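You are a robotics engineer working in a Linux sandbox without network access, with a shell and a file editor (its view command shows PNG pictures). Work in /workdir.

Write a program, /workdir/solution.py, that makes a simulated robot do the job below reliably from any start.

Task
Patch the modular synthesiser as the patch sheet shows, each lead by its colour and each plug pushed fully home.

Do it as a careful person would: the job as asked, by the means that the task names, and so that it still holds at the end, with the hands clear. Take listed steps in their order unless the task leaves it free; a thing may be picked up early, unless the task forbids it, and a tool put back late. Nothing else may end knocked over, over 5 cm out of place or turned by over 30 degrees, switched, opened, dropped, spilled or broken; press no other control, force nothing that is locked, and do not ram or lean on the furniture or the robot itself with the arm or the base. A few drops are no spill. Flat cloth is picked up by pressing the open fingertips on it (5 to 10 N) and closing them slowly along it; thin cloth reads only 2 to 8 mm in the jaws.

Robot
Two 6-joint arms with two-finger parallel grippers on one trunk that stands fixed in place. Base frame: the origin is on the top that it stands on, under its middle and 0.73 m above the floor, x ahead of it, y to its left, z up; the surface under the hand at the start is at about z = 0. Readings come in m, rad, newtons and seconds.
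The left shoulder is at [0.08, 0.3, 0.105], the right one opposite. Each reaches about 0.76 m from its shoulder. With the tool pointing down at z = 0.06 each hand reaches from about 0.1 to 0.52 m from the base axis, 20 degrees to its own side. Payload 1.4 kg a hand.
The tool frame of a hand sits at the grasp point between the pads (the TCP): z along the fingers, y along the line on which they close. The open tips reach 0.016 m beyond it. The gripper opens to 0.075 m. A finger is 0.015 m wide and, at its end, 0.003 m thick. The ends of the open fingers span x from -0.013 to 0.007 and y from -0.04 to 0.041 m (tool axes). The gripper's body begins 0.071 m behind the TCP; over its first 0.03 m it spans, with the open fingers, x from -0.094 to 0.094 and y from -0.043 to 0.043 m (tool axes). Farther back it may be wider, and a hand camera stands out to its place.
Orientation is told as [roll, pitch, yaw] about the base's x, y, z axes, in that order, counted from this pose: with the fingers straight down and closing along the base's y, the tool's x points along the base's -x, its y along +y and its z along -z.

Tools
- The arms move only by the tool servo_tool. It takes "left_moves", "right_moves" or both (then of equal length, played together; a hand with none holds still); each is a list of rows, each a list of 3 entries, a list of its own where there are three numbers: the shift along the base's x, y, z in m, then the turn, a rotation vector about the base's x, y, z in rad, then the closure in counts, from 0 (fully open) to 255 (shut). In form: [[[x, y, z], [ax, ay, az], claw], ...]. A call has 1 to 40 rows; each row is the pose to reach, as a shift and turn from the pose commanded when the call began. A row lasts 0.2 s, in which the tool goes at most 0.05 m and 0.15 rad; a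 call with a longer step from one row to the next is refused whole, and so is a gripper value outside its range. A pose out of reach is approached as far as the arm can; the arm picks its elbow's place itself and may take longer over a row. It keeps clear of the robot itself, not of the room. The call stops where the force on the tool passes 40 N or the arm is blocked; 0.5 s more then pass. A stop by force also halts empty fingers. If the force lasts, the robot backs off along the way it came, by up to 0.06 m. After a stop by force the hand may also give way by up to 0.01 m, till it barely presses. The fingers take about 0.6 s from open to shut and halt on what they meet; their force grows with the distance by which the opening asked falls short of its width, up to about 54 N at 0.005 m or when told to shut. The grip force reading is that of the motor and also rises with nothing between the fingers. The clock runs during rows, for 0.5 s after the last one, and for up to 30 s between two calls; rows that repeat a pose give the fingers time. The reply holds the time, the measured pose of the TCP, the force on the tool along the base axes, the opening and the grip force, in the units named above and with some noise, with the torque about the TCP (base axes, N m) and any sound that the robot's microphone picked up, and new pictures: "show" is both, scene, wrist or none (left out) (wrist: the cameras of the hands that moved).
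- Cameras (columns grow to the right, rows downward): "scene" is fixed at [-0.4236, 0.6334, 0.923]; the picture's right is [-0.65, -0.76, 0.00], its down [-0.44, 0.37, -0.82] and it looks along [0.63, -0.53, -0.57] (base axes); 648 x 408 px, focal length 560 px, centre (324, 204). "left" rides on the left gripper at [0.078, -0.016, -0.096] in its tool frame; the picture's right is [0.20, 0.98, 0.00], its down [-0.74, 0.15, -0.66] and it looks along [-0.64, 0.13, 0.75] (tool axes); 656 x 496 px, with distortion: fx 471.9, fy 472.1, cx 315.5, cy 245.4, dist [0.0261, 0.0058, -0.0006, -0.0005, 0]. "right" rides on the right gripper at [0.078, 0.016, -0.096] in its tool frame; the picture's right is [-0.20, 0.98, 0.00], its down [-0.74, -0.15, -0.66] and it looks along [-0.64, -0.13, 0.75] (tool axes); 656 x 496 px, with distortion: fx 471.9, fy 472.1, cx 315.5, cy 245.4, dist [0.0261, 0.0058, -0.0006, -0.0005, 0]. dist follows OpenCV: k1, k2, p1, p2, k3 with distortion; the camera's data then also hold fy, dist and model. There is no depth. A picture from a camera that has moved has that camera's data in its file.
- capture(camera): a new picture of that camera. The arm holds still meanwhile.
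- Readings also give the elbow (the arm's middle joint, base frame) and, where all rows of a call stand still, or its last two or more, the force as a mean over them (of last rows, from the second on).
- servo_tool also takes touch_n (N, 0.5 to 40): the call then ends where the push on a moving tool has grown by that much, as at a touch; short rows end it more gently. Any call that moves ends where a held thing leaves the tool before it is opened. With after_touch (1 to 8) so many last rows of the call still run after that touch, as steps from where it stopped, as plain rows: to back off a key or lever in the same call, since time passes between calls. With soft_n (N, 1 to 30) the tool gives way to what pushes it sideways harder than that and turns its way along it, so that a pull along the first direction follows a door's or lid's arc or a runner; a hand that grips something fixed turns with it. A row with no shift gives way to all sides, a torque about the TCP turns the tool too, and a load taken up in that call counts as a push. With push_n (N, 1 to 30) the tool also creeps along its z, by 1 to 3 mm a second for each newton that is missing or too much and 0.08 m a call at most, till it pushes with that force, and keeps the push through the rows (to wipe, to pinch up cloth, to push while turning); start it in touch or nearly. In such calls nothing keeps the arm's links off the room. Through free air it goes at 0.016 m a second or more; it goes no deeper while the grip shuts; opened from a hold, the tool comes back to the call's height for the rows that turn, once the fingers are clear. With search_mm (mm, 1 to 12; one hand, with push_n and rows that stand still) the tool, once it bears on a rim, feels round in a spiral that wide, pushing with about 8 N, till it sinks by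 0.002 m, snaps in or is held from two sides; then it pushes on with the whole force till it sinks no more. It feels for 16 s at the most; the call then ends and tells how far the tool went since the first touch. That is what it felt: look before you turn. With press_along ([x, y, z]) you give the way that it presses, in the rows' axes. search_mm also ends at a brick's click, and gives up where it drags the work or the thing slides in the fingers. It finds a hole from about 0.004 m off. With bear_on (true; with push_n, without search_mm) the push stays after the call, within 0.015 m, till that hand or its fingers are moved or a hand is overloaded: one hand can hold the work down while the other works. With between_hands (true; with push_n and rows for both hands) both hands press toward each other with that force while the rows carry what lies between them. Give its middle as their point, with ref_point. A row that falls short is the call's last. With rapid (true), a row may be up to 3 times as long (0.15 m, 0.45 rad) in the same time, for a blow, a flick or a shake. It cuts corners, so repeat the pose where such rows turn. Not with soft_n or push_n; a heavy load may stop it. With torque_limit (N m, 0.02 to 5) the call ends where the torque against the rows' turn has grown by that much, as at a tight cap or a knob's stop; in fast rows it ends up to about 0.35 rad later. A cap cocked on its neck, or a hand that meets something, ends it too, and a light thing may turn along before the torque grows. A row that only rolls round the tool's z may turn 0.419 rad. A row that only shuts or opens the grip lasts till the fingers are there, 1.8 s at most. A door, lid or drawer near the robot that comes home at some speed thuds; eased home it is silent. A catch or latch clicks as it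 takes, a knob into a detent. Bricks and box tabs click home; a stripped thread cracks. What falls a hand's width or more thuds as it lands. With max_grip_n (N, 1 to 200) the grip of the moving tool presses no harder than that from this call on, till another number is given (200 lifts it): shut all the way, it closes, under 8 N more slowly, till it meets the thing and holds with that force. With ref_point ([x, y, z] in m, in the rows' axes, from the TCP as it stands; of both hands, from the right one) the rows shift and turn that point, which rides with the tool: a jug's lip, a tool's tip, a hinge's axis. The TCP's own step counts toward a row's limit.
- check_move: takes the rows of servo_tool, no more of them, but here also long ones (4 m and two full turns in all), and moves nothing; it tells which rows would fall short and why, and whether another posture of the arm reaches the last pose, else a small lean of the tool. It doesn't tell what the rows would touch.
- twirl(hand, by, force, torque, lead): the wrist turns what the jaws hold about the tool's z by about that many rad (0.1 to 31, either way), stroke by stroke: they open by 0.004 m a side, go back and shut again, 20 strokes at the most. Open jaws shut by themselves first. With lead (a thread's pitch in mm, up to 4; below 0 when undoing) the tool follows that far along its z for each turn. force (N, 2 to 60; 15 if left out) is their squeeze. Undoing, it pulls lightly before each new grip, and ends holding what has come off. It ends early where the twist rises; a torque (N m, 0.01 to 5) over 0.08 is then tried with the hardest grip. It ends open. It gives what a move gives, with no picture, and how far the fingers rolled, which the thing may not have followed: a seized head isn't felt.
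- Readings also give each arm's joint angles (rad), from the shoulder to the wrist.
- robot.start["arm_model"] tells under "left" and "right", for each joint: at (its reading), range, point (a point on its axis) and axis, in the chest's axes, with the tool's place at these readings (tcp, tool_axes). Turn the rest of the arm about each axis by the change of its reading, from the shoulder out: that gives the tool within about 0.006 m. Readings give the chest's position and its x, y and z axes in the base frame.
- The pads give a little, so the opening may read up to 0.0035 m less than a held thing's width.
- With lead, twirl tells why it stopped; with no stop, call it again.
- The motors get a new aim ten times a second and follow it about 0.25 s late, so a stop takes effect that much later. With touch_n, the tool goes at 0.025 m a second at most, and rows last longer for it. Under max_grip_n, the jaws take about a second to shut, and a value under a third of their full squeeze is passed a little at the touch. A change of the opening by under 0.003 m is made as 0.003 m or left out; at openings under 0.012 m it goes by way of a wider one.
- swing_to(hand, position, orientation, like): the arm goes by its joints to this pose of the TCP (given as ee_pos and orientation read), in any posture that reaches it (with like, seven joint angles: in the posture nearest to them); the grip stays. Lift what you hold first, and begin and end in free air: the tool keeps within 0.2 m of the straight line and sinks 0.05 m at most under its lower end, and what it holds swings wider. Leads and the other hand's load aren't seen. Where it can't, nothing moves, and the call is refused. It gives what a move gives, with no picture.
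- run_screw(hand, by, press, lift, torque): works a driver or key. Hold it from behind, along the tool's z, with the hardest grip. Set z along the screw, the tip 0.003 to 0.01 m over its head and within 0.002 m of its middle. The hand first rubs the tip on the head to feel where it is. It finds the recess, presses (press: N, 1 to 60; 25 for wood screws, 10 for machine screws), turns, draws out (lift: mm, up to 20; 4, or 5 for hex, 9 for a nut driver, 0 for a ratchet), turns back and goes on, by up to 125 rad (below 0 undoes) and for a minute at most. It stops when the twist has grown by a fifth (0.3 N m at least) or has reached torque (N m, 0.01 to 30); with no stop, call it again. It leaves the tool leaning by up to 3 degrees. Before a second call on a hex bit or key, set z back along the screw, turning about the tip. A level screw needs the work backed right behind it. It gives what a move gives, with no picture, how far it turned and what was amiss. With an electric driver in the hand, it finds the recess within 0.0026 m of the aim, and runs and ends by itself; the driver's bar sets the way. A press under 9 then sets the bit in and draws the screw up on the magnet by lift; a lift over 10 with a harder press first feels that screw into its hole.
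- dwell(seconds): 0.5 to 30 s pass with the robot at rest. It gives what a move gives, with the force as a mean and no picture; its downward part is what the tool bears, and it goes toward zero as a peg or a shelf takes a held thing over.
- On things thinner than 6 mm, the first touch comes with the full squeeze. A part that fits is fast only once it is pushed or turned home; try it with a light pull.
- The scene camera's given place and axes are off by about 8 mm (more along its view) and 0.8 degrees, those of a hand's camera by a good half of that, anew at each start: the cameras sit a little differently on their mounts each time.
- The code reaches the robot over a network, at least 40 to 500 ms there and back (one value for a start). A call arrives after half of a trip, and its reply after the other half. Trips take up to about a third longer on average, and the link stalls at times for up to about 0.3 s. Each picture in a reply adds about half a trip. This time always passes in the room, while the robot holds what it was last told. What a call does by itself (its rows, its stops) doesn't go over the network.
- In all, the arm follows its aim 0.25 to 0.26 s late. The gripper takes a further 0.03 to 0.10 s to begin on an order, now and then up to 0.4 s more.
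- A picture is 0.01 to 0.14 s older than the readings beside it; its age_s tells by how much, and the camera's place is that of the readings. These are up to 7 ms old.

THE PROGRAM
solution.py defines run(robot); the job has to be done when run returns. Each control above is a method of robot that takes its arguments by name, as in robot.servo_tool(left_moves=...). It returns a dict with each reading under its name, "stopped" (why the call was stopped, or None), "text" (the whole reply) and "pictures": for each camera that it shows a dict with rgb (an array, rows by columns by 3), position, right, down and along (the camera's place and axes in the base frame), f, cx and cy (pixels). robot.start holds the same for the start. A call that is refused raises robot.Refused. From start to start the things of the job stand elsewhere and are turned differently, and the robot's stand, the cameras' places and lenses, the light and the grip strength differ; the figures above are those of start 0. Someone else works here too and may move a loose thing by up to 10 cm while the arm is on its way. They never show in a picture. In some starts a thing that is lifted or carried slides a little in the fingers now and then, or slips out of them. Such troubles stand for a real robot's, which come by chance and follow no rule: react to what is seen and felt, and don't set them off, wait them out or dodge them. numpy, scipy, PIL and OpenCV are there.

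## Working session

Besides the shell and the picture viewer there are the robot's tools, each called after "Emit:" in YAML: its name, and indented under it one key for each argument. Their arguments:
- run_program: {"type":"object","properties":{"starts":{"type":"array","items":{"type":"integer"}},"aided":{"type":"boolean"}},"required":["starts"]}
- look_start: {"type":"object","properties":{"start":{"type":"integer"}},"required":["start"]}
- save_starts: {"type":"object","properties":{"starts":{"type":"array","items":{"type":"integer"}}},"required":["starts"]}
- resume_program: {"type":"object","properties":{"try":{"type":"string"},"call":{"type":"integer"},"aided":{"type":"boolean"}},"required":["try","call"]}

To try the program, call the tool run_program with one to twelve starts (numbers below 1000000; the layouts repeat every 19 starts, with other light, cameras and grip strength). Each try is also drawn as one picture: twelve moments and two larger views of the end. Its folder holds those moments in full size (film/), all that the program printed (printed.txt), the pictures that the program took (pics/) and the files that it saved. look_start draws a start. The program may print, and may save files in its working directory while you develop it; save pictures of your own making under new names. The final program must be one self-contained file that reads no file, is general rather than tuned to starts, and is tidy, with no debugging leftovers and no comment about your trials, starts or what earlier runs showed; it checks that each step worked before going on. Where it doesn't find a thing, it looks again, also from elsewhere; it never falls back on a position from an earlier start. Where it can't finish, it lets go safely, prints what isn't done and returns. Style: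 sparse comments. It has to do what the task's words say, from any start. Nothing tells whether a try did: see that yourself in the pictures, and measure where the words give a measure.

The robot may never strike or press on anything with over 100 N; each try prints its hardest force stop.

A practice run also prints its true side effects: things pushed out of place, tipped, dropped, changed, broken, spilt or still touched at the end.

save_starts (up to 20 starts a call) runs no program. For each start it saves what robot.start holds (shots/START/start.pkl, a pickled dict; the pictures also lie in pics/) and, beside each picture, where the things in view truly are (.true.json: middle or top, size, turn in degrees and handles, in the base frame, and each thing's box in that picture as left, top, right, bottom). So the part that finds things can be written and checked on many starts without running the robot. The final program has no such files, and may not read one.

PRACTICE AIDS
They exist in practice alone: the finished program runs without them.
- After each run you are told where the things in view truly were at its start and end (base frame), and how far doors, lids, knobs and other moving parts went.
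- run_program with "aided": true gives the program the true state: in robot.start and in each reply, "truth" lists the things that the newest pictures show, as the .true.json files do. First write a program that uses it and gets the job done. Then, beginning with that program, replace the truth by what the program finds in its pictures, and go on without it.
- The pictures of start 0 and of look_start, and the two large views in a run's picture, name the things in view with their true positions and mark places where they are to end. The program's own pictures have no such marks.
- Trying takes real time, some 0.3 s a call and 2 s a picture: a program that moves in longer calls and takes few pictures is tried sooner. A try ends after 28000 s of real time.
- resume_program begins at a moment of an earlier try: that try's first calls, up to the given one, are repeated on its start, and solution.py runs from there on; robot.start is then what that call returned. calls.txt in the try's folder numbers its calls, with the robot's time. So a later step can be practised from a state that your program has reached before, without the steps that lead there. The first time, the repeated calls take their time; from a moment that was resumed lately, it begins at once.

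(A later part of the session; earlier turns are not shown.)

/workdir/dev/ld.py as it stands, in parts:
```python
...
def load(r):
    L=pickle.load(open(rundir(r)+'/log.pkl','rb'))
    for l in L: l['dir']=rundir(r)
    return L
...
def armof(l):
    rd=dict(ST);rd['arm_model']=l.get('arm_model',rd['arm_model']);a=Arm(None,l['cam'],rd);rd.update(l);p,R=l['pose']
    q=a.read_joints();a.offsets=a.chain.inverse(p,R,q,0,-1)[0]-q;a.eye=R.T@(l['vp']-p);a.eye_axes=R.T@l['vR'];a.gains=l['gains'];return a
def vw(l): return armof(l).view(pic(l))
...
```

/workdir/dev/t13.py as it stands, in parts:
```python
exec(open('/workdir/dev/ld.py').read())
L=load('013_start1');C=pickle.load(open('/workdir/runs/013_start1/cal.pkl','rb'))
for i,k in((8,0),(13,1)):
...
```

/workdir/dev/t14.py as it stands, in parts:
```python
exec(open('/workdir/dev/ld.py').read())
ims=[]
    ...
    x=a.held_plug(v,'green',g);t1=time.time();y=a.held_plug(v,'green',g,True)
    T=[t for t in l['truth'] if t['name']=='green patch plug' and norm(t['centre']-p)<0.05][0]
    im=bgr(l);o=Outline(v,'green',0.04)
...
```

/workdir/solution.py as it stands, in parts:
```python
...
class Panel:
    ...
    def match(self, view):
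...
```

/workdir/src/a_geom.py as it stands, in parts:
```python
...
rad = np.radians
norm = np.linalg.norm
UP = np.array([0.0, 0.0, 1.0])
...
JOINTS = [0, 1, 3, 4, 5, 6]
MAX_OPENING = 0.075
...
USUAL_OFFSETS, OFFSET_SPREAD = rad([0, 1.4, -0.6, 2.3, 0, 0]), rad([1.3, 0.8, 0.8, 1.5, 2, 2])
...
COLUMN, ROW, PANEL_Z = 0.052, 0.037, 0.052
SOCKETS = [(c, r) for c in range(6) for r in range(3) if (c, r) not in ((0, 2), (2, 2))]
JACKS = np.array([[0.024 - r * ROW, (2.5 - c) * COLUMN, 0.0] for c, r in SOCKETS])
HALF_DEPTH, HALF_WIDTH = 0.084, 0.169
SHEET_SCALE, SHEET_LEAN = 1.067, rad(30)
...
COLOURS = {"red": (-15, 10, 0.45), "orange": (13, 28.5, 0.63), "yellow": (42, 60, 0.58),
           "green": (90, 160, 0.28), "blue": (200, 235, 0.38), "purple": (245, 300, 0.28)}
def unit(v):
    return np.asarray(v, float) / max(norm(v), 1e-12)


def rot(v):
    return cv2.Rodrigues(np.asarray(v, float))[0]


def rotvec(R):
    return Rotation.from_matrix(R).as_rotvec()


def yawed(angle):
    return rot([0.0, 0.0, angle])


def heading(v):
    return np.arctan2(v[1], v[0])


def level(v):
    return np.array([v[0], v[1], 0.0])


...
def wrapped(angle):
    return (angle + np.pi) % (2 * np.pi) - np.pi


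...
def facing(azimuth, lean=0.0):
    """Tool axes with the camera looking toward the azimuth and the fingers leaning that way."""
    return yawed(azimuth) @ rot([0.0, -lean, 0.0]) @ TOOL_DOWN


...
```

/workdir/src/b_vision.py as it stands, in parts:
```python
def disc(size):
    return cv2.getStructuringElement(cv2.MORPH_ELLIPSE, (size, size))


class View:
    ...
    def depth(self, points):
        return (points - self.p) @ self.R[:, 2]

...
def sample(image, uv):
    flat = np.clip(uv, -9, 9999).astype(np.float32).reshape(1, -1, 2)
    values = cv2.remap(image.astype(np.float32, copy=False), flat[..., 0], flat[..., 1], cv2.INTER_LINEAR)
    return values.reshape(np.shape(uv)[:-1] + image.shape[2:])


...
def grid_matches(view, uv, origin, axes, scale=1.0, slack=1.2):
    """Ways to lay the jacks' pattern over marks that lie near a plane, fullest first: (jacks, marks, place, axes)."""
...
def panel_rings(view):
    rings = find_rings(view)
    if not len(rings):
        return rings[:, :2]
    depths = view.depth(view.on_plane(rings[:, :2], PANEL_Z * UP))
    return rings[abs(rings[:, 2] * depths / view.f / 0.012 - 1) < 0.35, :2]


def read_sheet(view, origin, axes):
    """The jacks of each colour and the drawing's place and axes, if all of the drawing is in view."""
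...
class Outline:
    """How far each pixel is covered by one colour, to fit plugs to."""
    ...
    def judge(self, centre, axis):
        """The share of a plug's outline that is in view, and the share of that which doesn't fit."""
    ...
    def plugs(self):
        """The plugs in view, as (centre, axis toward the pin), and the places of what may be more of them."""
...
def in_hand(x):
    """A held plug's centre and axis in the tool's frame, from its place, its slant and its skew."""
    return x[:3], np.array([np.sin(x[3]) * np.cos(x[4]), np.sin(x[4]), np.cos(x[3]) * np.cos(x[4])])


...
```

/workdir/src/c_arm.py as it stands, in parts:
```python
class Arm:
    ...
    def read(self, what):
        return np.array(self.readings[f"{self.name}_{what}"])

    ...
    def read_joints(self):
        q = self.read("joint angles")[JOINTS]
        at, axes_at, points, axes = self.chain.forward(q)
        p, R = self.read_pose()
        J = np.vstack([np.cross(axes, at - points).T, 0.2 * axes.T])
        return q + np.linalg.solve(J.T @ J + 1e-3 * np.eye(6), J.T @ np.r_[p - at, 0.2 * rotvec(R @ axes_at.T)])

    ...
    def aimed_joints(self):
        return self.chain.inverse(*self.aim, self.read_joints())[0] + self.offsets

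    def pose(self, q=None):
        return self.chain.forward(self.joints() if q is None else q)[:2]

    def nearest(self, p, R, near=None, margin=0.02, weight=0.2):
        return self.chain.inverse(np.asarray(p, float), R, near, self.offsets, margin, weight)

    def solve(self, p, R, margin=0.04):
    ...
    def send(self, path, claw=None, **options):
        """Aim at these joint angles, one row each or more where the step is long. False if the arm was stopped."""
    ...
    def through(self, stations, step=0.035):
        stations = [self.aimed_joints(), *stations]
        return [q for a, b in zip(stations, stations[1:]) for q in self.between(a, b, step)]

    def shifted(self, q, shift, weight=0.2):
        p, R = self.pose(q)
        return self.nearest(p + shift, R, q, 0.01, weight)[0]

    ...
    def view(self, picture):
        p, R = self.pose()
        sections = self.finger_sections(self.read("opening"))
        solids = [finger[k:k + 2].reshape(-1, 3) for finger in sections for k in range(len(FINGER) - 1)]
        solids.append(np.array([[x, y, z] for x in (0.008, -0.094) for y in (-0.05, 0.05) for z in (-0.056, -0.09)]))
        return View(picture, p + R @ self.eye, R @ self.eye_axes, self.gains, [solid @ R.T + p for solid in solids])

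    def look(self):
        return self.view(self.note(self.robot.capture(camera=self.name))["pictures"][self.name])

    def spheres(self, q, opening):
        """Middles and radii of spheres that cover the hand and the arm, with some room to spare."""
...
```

View /workdir/pics/z.png

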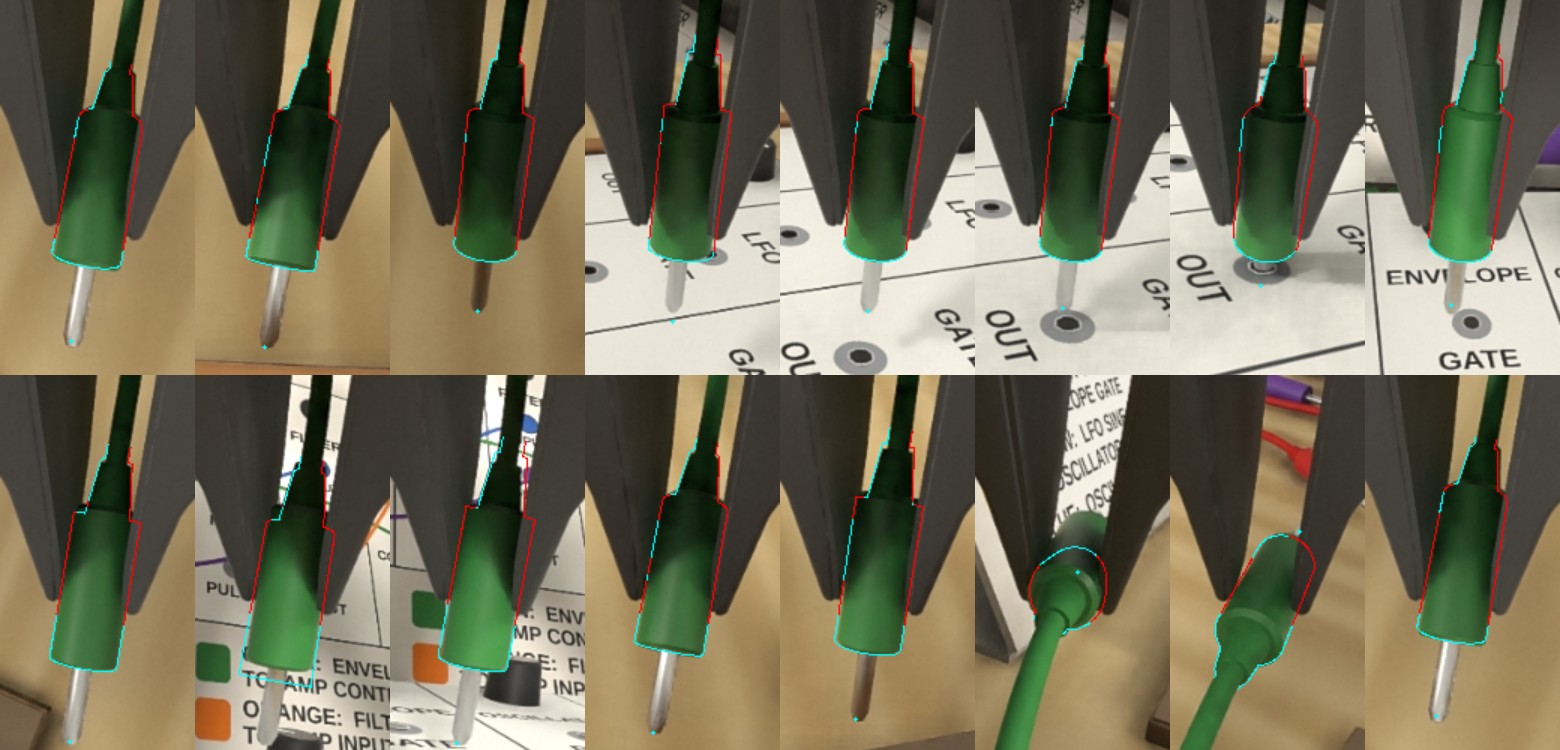

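```bash
cd /workdir; cat > src/d_scene.py <<'EOF'


class Panel:
    """The synthesiser's place, and a map of the print on its face by which a hand's camera finds its own place."""

    CELL = 0.0005

    def __init__(self):
        self.p, self.R = np.array([0.28, 0.0, PANEL_Z]), np.eye(3)
        self.sightings = []
        x, y = np.mgrid[-0.082:0.05:self.CELL, -0.154:0.154:self.CELL]
        self.cells = np.dstack([x, y, 0 * x])
        self.print = np.ones(x.shape, np.float32)
        self.sharpness = np.zeros(x.shape, np.float32)

    def at(self, x, y, z=0.0):
        return self.p + self.R @ [x, y, z]

    def local(self, points):
        return (points - self.p) @ self.R

    def jack(self, index):
        return self.at(*JACKS[index])

    def place(self, p, R):
        self.p, self.R = level(p) + PANEL_Z * UP, yawed(heading(R[:, 0]))

    def sight(self, arm, view, known):
        """Look for the jacks in a view, and note them if there is no doubt which is which."""
        uv = panel_rings(view)
        matches = grid_matches(view, uv, PANEL_Z * UP, np.eye(3))
        best = [match for match in matches if len(match[0]) == len(matches[0][0])]
        if not best:
            return False
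        jacks, seen, p, R = min(best, key=lambda match: norm(match[2] - self.p))
        if not known:
            self.place(p, R)
        if not (len(jacks) >= 6 and norm(p - self.p) < 0.025 if known else len(jacks) >= 12 and len(best) == 1):
            return False
        self.sightings.append((arm, arm.read_joints(), view.lens, JACKS[jacks], uv[seen]))
        flat, _, sharpness = self.flatten(view, p, R)
        better = sharpness > self.sharpness
        self.print[better], self.sharpness[better] = flat[better], sharpness[better]
        return True

    def calibrate(self, arms):
        """Find the arms' joint offsets together with the panel's place."""
        def residuals(x):
            errors = []
            for arm, q, lens, jacks, uv in self.sightings:
                p, R = arm.pose(q + (x[:6] if arm is arms[0] else x[6:12]))
                points = jacks @ yawed(x[14]).T + [x[12], x[13], PANEL_Z]
                errors.append((lens(((points - p) @ R - arm.eye) @ arm.eye_axes) - uv).ravel() / 4)
            return np.r_[np.concatenate(errors), (x[:12] - np.tile(USUAL_OFFSETS, 2)) / np.tile(OFFSET_SPREAD, 2)]

        x = least_squares(residuals, np.r_[arms[0].offsets, arms[1].offsets, self.p[:2], heading(self.R[:, 0])], loss="soft_l1").x
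        arms[0].offsets, arms[1].offsets = x[:6], x[6:12]
        self.place(x[12:14], yawed(x[14]))

    def flatten(self, view, p, R):
        """The face as seen from above: its brightness, each cell's pixel, and pixels per mm (0 where it is hidden)."""
        points = self.cells @ R.T + p
        uv = np.clip(view.pixels(points), -99, 9999).astype(np.float32)
        coloured = (view.hsv[..., 1] > 0.3) & (view.smooth.max(2) - view.smooth.min(2) > 22)
        free = 1 - cv2.dilate(view.hand | coloured.astype(np.uint8), disc(5))
        seen = (cv2.remap(free, uv, None, cv2.INTER_NEAREST) > 0) & (view.depth(points) > 0.03)
        grey = cv2.remap(view.grey, uv, None, cv2.INTER_LINEAR, borderMode=cv2.BORDER_REPLICATE)
        ground = cv2.blur(cv2.dilate(grey * seen, np.ones((31, 31), np.uint8)), (15, 15))
        flat = np.where(seen, np.minimum(grey / np.maximum(0.9 * ground, 1), 1), 1).astype(np.float32)
        return flat, uv, seen * 0.001 * view.f * abs((view.p - p) @ R[:, 2]) / ((points - view.p) ** 2).sum(2)

    def track(self, view):
        """The panel's place and axes as this view has them, or None."""
        corners = cv2.goodFeaturesToTrack(self.print, 400, 0.03, 9, blockSize=9).reshape(-1, 2).astype(int)

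        def pose_of(x):
            turn = rot(x[3:])
            return view.p + turn @ (self.p - view.p) + x[:3], turn @ self.R

        x, half = np.zeros(6), 14
        for reach, scale in ((30, 3.0), (8, 1.0), (3, 0.5)):
            flat, uv, sharpness = self.flatten(view, *pose_of(x))
            pad = half + reach
            flat = np.pad(flat, pad, constant_values=1)
            printed = np.pad(np.where(sharpness > 0, self.print, np.float32(1)) if reach < 10 else self.print, half, constant_values=1)
            usable = cv2.blur((sharpness > 0.45).astype(np.float32), (2 * half, 2 * half)) > 0.8
            points, pixels = [], []
            for column, row in corners[usable[corners[:, 1], corners[:, 0]]]:
                score = cv2.matchTemplate(flat[row:row + 2 * pad + 1, column:column + 2 * pad + 1],
                                          printed[row:row + 2 * half + 1, column:column + 2 * half + 1], cv2.TM_CCOEFF_NORMED)
                _, peak, _, (j, i) = cv2.minMaxLoc(score)
                if 0.65 < peak < 1 and 0 < min(i, j) and max(i, j) < 2 * reach:
                    fine = [(c - a) / (2 * (2 * b - a - c) + 1e-9) for a, b, c in (score[i, j - 1:j + 2], score[i - 1:i + 2, j])]
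                    points.append(self.cells[row, column])
                    pixels.append(sample(uv, np.array([column + j - reach, row + i - reach]) + fine))
            if len(points) < 6:
                return None

            def errors(y):
                p, R = pose_of(y)
                return view.pixels(np.array(points) @ R.T + p) - pixels

            for width in (6 * scale, scale):
                x = least_squares(lambda y: np.r_[errors(y).ravel() / width, y[:3] / 0.006, y[3:] / 0.02], x,
                                  loss="cauchy", x_scale=[1, 1, 1, 8, 8, 8]).x
            good = norm(errors(x), axis=1) < 3 * scale
        return pose_of(x) if good.sum() >= max(6, 0.4 * usable[corners[:, 1], corners[:, 0]].sum()) else None


def box_distance(points, middle, half):
    beyond = abs(points - middle) - half
    return norm(np.maximum(beyond, 0), axis=-1) + np.minimum(beyond.max(-1), 0)


class Room:
    """What the arms have to keep clear of, and ways through it."""

    def __init__(self, arms):
        self.arms = arms
        self.panel = Panel()
        self.sheet = None
        self.wall = 0.0
        self.seated = {}

    def sheet_pose(self):
        """The place and axes of the drawing on the patch sheet."""
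        if self.sheet is None:
            return self.panel.at(0.22, 0, 0.1), self.panel.R @ rot([0, SHEET_LEAN - np.pi / 2, 0])
        return self.sheet

    def distance(self, points):
        local = self.panel.local(points)
        p, R = self.sheet_pose()
        page = (points - p) @ R
        behind = (points - p) @ unit(level(R[:, 0]))
        posts = [((0.063, (2.5 - column) * COLUMN, 0), (0.009, 0.009, 0.016)) for column in range(6)]
        posts += [(JACKS[jack], (0.006, 0.006, 0.04)) for jack in self.seated]
        middles, halves = np.array(posts + [((0, 0, -0.03), (HALF_DEPTH, HALF_WIDTH, 0.03)),
                                            ((0, 0, -PANEL_Z), (HALF_DEPTH + 0.02, HALF_WIDTH + 0.02, 0.008))]).swapaxes(0, 1)
        return np.min([points[:, 2], box_distance(local[:, None], middles, halves).min(1),
                       np.max([page[:, 2], abs(page[:, 1]) - 0.21, points[:, 2] - 0.265, behind - 0.11], axis=0) - 0.008,
                       max(self.wall, 0.13) - behind,
                       np.hypot(np.maximum(points[:, 0] + 0.15 * points[:, 2], 0), points[:, 1]) - 0.05,
                       np.maximum(0.52 - abs(points[:, 1] - p[1]), 0.3 - points[:, 0])], axis=0)

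    def clearance(self, arm, q, opening=0.012):
        middles, radii = arm.spheres(q, opening)
        other = self.arms[arm is self.arms[0]]
        others, sizes = (part[-21:] for part in other.spheres(other.read("joint angles")[JOINTS] + other.offsets, 0))
        apart = norm(middles[-21:, None] - others, axis=2) - radii[-21:, None] - sizes
        return min((self.distance(middles[:-2]) - radii[:-2]).min(), apart.min() - 0.01)

    def raised(self, arm, q, height):
        return arm.shifted(q, max(height - arm.pose(q)[0][2], 0) * UP, weight=0.02)

    def travel(self, arm, goal, height=0.0, claw=None, step=0.035):
        """Go to these joint angles by a clear way, crossing over at that height or higher."""
        start, best = arm.aimed_joints(), None
        opening = max(arm.read("opening"), 0 if claw is None else MAX_OPENING * (1 - claw / 255))
        needed = min(0.008, self.clearance(arm, start, opening), self.clearance(arm, goal, opening)) - 0.001
        for top, inward in ((0, 0), (0.1, 0), (0.16, 0), (0.16, 0.06), (0.22, 0), (0.2, 0.12), (0.3, 0), (0.3, 0.15)):
            stations = [self.raised(arm, q, max(top, height)) for q in (start, goal)]
            middle = self.raised(arm, np.mean(stations, axis=0), max(top, height))
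            if inward:
                middle = arm.shifted(middle, inward * unit(level(arm.base - arm.pose(middle)[0])), weight=0.02)
            path = arm.through([q for q in (stations[0], middle, stations[1]) if min(norm(q - start), norm(q - goal)) > 0.02] + [goal], step)
            room = min(self.clearance(arm, q, opening) for q in path)
            if best is None or room > best[0]:
                best = room, path
            if room >= needed:
                break
        return best[0] > needed - 0.012 and arm.send(best[1], claw)

    def viewpoint(self, arm, target, distance, azimuth, slope, opening=0.0):
        """Joint angles from which the camera sees the target, if it can toward that azimuth and that far from straight down."""
        options = [((turn / 50) ** 2 + ((lean + 25 - np.degrees(slope)) / 22) ** 2 + 6 * np.log(zoom) ** 2, turn, lean, zoom)
                   for turn in range(-135, 136, 15) for lean in range(-10, 71, 10) for zoom in (0.8, 1, 1.25, 1.55)]
        for _, turn, lean, zoom in sorted(options):
            R = facing(azimuth + rad(turn), rad(lean))
            eye = target - zoom * distance * (R @ unit(arm.eye_axes @ [0, -0.28, 1]))
            p = eye - R @ arm.eye
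            over_panel = box_distance(self.panel.local(p)[:2], 0, np.array([HALF_DEPTH, HALF_WIDTH])) < 0.05
            if p[2] < (0.06 if not over_panel else 0.17 if self.seated else 0.11) or norm(level(p - arm.base)) < 0.13:
                continue
            if self.distance(np.linspace(eye, target, 12)[:-2]).min() < 0:
                continue
            q = arm.solve(p, R)
            if q is not None and self.clearance(arm, q, opening) > 0.015:
                return q
        return None

    def look_at(self, arm, target, distance, azimuth, slope=rad(30), claw=255):
        q = self.viewpoint(arm, target, distance, azimuth, slope, MAX_OPENING * (1 - claw / 255))
        if q is None or not self.travel(arm, q, self.crossing_height(arm, q), claw):
            return None
        return arm.look()

    def crossing_height(self, arm, goal):
        """How high the tool has to stay on its way there, for the leads on the panel."""
        way = self.panel.local(np.linspace(arm.pose()[0], arm.pose(goal)[0], 8))
        near = box_distance(way[:, :2], 0, np.array([HALF_DEPTH, HALF_WIDTH])).min() < 0.04
        return 0.06 if not near else 0.18 if self.seated else 0.11

    def park(self, arm):
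        y = arm.side * max(0.33, arm.side * self.panel.p[1] + 0.38)
        q = arm.nearest([0.24, y, 0.16], facing(0, rad(10)))[0]
        return self.travel(arm, q, self.crossing_height(arm, q))
EOF
cat > dev/t15.py <<'EOF'
exec(open('/workdir/dev/ld.py').read())
L=load('013_start1');P=Panel()
for i in range(8):
    a=armof(L[i]);t0=time.time();print(P.sight(a,vw(L[i]),i>1),P.p,round(time.time()-t0,2))
cv2.imwrite('/workdir/pics/z.png',(P.print[::-1,::-1]*255).astype(np.uint8))
for i in(8,9,12,13):
    t0=time.time();r=read_sheet(vw(L[i]),P.at(0.22,0,0.1),P.R@rot([0,SHEET_LEAN-np.pi/2,0]));print(r and (r[0],r[1],r[2][:,2]),round(time.time()-t0,2))
for i in(10,11,14,15):
    v=vw(L[i])
    for c in COLOURS:
        t0=time.time();pl,h=Outline(v,c).plugs()
        for ce,ax in pl:
            T=min([t for t in L[i]['truth'] if 'plug' in t['name']],key=lambda t:norm(t['centre']-ce));print(i,c,((ce+0.002*ax-T['centre'])*1e3).round(1),round(np.degrees(wrapped(heading(ax)-rad(T['yaw']+90)))),round(np.degrees(np.arcsin(ax[2]))),'%.2f'%v.depth(ce),np.round(Outline(v,c).judge(ce,ax),2),round(time.time()-t0,1))
        if h: print(i,c,'hints',len(h))
P.p=np.array([0.3002,0.0278,PANEL_Z]);P.R=yawed(rad(2))
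L=load('010')
for i in(1,2,5,6,7,8,9,10):
    t0=time.time();v=vw(L[i]);r=P.track(v);p,R=L[i]['pose']
    ce,ax=in_hand(np.array([-0.0069,0.0005,0.0176,rad(31.5),0]));T=[t for t in L[i]['truth'] if t['name']=='green patch plug' and norm(t['centre']-p)<0.05][0]
    print(i,r and (((p+R@(ce+0.002*ax)-r[0])@r[1]-JACKS[SOCKETS.index((2,1))])*1e3).round(1),(np.array(T['centre'])-[0.296,0.055,0.052])*1e3,r and np.degrees(rotvec(r[1]@P.R.T)).round(1),round(time.time()-t0,2))
EOF
python3 dev/t15.py
```

```text
False [0.2338 0.0856 0.052 ] 0.1
True [0.2352 0.0854 0.052 ] 0.15
True [0.2352 0.0854 0.052 ] 0.15
True [0.2352 0.0854 0.052 ] 0.15
True [0.2352 0.0854 0.052 ] 0.12
True [0.2352 0.0854 0.052 ] 0.15
True [0.2352 0.0854 0.052 ] 0.15
True [0.2352 0.0854 0.052 ] 0.14
None 0.14
({'red': [0, 5], 'yellow': [3, 7], 'purple': [4, 11], 'green': [6, 14], 'blue': [8, 10], 'orange': [12, 13]}, array([0.5041, 0.0837, 0.1577]), array([-0.8556, -0.058 ,  0.5145])) 0.16
({'red': [0, 5], 'yellow': [3, 7], 'purple': [4, 11], 'green': [6, 14], 'blue': [8, 10], 'orange': [12, 13]}, array([0.5049, 0.0842, 0.1571]), array([-0.8599, -0.0603,  0.5069])) 0.15
({'red': [0, 5], 'yellow': [3, 7], 'purple': [4, 11], 'green': [6, 14], 'blue': [8, 10], 'orange': [12, 13]}, array([0.5043, 0.0842, 0.1577]), array([-0.8604, -0.0623,  0.5059])) 0.15
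10 red [-11.9 -96.3 113. ] -119 29 0.20 [1.   0.09] 0.3
10 yellow [-20.6 -97.2  96.9] 59 -35 0.20 [1.   0.09] 0.3
10 green [-32.5   2.   10.2] -4 7 0.26 [1.   0.01] 0.3
10 green [ 5.7 17.4  8.4] -5 7 0.30 [1.   0.01] 0.4
10 blue [-36.8 -96.7  87.5] -123 42 0.20 [1.   0.09] 0.3
11 red [19.9 11.1  0.6] 5 -4 0.26 [1.   0.01] 0.4
11 red hints 1
11 purple [-23.5  10.3   1. ] -5 6 0.30 [1. 0.] 0.3
11 purple [19.1  3.4 -0.2] 12 -8 0.33 [1. 0.] 0.3
14 orange [-8.5  9.4 -6.1] 176 -8 0.28 [1. 0.] 0.4
14 orange [-7.3 12.  -8.4] 175 -7 0.31 [1. 0.] 0.4
14 yellow [-16.1  14.1  -4.1] 170 -8 0.40 [1. 0.] 0.3
14 yellow [18.2 17.2 -0.4] -180 -1 0.42 [1.   0.02] 0.3
14 blue [-13.7  10.9  -3.6] 176 -4 0.34 [1. 0.] 0.3
14 blue [-14.3  12.6  -4.6] 176 -4 0.37 [1. 0.] 0.3
15 yellow [-10.   11.9  -4.4] -173 5 0.31 [1.   0.01] 0.3
15 yellow [-11.4  12.9  -4. ] -173 5 0.34 [1. 0.] 0.3
15 blue [-8.  10.1 -5.8] -178 1 0.27 [1. 0.] 0.4
15 blue hints 1
1 None [ 11. 177.  -2.] None 0.07
2 [ 14.1 156.8 -10.6] [  7. 155. -10.] [-0.5  0.5  0.1] 0.19
5 [ 1.5 -0.6 49.4] [ 0. -2. 50.] [0.1 1.  0.4] 0.19
6 [ 1.   0.3 37.4] [ 0. -2. 38.] [-0.1  1.   0.5] 0.19
7 [ 0.   1.8 28.3] [-1.  0. 29.] [-0.   0.9  0.5] 0.36
8 [ 1.5  1.5 15.1] [ 1.  0. 15.] [-0.2  0.8  0.8] 0.34
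9 [ 1.3  1.5 10.9] [ 0.  0. 11.] [-0.2  0.8  0.7] 0.4
10 [ 1.   1.6 10.8] [ 0.  0. 11.] [0.2 1.1 0.7] 0.39
```

View /workdir/pics/z.png

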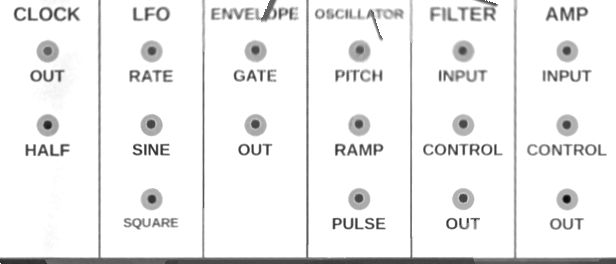

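```bash
cd /workdir; ls; ls src dev runs; cat src/a_geom.py
```

```text
dev
pics
runs
shots
solution.py
src
src_old
start0
dev:
base.py
dbg.py
e1.py
e2.py
e3.py
e4.py
e5.py
e6.py
e7.py
e8.py
kin0.py
ld.py
lm.py
mk.sh
mont.py
t1.py
t10.py
t11.py
t12.py
t13.py
t14.py
t15.py
t2.py
t3.py
t4.py
t5.py
t6.py
t7.py
t8.py
t9.py
vis0.py

runs:
002_start1
003_start9
004_start0
004_start10
004_start5
004_start9
005_start9
006_start9
007_start9
008_start9
009_start9
010_start9
011_start9
012_start9
013_start1
013_start13
013_start2
013_start8

src:
a_geom.py
b_vision.py
c_arm.py
d_scene.py
"""Patch a modular synthesiser as its patch sheet shows."""
import cv2
import numpy as np
from scipy.optimize import least_squares
from scipy.spatial.transform import Rotation

rad = np.radians
norm = np.linalg.norm
UP = np.array([0.0, 0.0, 1.0])
TOOL_DOWN = np.diag([-1.0, 1.0, -1.0])
JOINTS = [0, 1, 3, 4, 5, 6]
MAX_OPENING = 0.075
STIFFNESS = np.array([80.0, 80.0, 80.0, 10.0, 10.0, 10.0])
USUAL_OFFSETS, OFFSET_SPREAD = rad([0, 1.4, -0.6, 2.3, 0, 0]), rad([1.3, 0.8, 0.8, 1.5, 2, 2])

# In the tool's frame: a fingertip, where a plug is pinched, and a finger's sections (z, thickness, least x).
TIP = np.array([0.005, 0.0015, 0.016])
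PINCH = np.array([-0.001, 0.0, 0.011])
FINGER = np.array([[0.016, 0.002, -0.005], [-0.015, 0.0075, -0.022], [-0.036, 0.016, -0.045], [-0.056, 0.024, -0.088]])

# The panel's frame: x toward the knobs, y to the left, origin in the middle of its face.
COLUMN, ROW, PANEL_Z = 0.052, 0.037, 0.052
SOCKETS = [(c, r) for c in range(6) for r in range(3) if (c, r) not in ((0, 2), (2, 2))]
JACKS = np.array([[0.024 - r * ROW, (2.5 - c) * COLUMN, 0.0] for c, r in SOCKETS])
HALF_DEPTH, HALF_WIDTH = 0.084, 0.169
SHEET_SCALE, SHEET_LEAN = 1.067, rad(30)

# A plug, measured from the middle of its body toward its pin: body, tail and cable, as (place, radius) of their ends.
BODY_R, PIN_END = 0.006, 0.027
PLUG = [[(0.013, BODY_R), (-0.013, BODY_R)], [(-0.011, 0.0043), (-0.023, 0.0028)], [(-0.021, 0.002), (-0.045, 0.002)]]

# Hue from, hue to (degrees) and least saturation.
COLOURS = {"red": (-15, 10, 0.45), "orange": (13, 28.5, 0.63), "yellow": (42, 60, 0.58),
           "green": (90, 160, 0.28), "blue": (200, 235, 0.38), "purple": (245, 300, 0.28)}


def unit(v):
    return np.asarray(v, float) / max(norm(v), 1e-12)


def rot(v):
    return cv2.Rodrigues(np.asarray(v, float))[0]


def rotvec(R):
    return Rotation.from_matrix(R).as_rotvec()


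def yawed(angle):
    return rot([0.0, 0.0, angle])


def heading(v):
    return np.arctan2(v[1], v[0])


def level(v):
    return np.array([v[0], v[1], 0.0])


def direction(azimuth, rise=0.0):
    return np.array([np.cos(azimuth) * np.cos(rise), np.sin(azimuth) * np.cos(rise), np.sin(rise)])


def wrapped(angle):
    return (angle + np.pi) % (2 * np.pi) - np.pi


def angle_between(a, b):
    return np.arccos(np.clip(unit(a) @ unit(b), -1, 1))


def turn_onto(a, b):
    return rot(unit(np.cross(a, b)) * angle_between(a, b))


def facing(azimuth, lean=0.0):
    """Tool axes with the camera looking toward the azimuth and the fingers leaning that way."""
    return yawed(azimuth) @ rot([0.0, -lean, 0.0]) @ TOOL_DOWN


def claw_for(opening):
    return int(round(255 * (1 - opening / MAX_OPENING)))


class Chain:
    """An arm's kinematics."""

    def __init__(self, model, chest):
        self.home = np.array(model["at"])[JOINTS]
        self.low, self.high = np.array(model["range"])[JOINTS].T
        self.points = np.array(model["point"])[JOINTS] + chest
        self.axes = np.array([unit(a) for a in np.array(model["axis"])[JOINTS]])
        self.tcp = np.array(model["tcp"]) + chest
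        self.tool = Rotation.from_matrix(np.array(model["tool_axes"]).T).as_matrix()

    def forward(self, q):
        """The tool's place and axes, and each joint's point and axis."""
        R, t = np.eye(3), np.zeros(3)
        points, axes = np.empty((6, 3)), np.empty((6, 3))
        for i, (point, axis) in enumerate(zip(self.points, self.axes)):
            points[i], axes[i] = R @ point + t, R @ axis
            R = R @ rot(axis * (q[i] - self.home[i]))
            t = points[i] - R @ point
        return R @ self.tcp + t, R @ self.tool, points, axes

    def inverse(self, p, R, q=None, shift=0.0, margin=0.0, weight=0.2):
        """Joint angles nearest to the pose, and by how much they miss it."""
        q = (self.home if q is None else q).copy()
        miss = np.inf
        for _ in range(60):
            at, axes_at, points, axes = self.forward(q)
            error = np.r_[p - at, weight * rotvec(R @ axes_at.T)]
            before, miss = miss, norm(error)
            if miss < 2e-5 or abs(before - miss) < 2e-3 * miss:
                break
            J = np.vstack([np.cross(axes, at - points).T, weight * axes.T])
            step = np.linalg.solve(J.T @ J + 1e-4 * np.eye(6), J.T @ error)
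            q = np.clip(q + step * min(1, 0.5 / abs(step).max()), self.low + shift + margin, self.high + shift - margin)
        return q, miss
```

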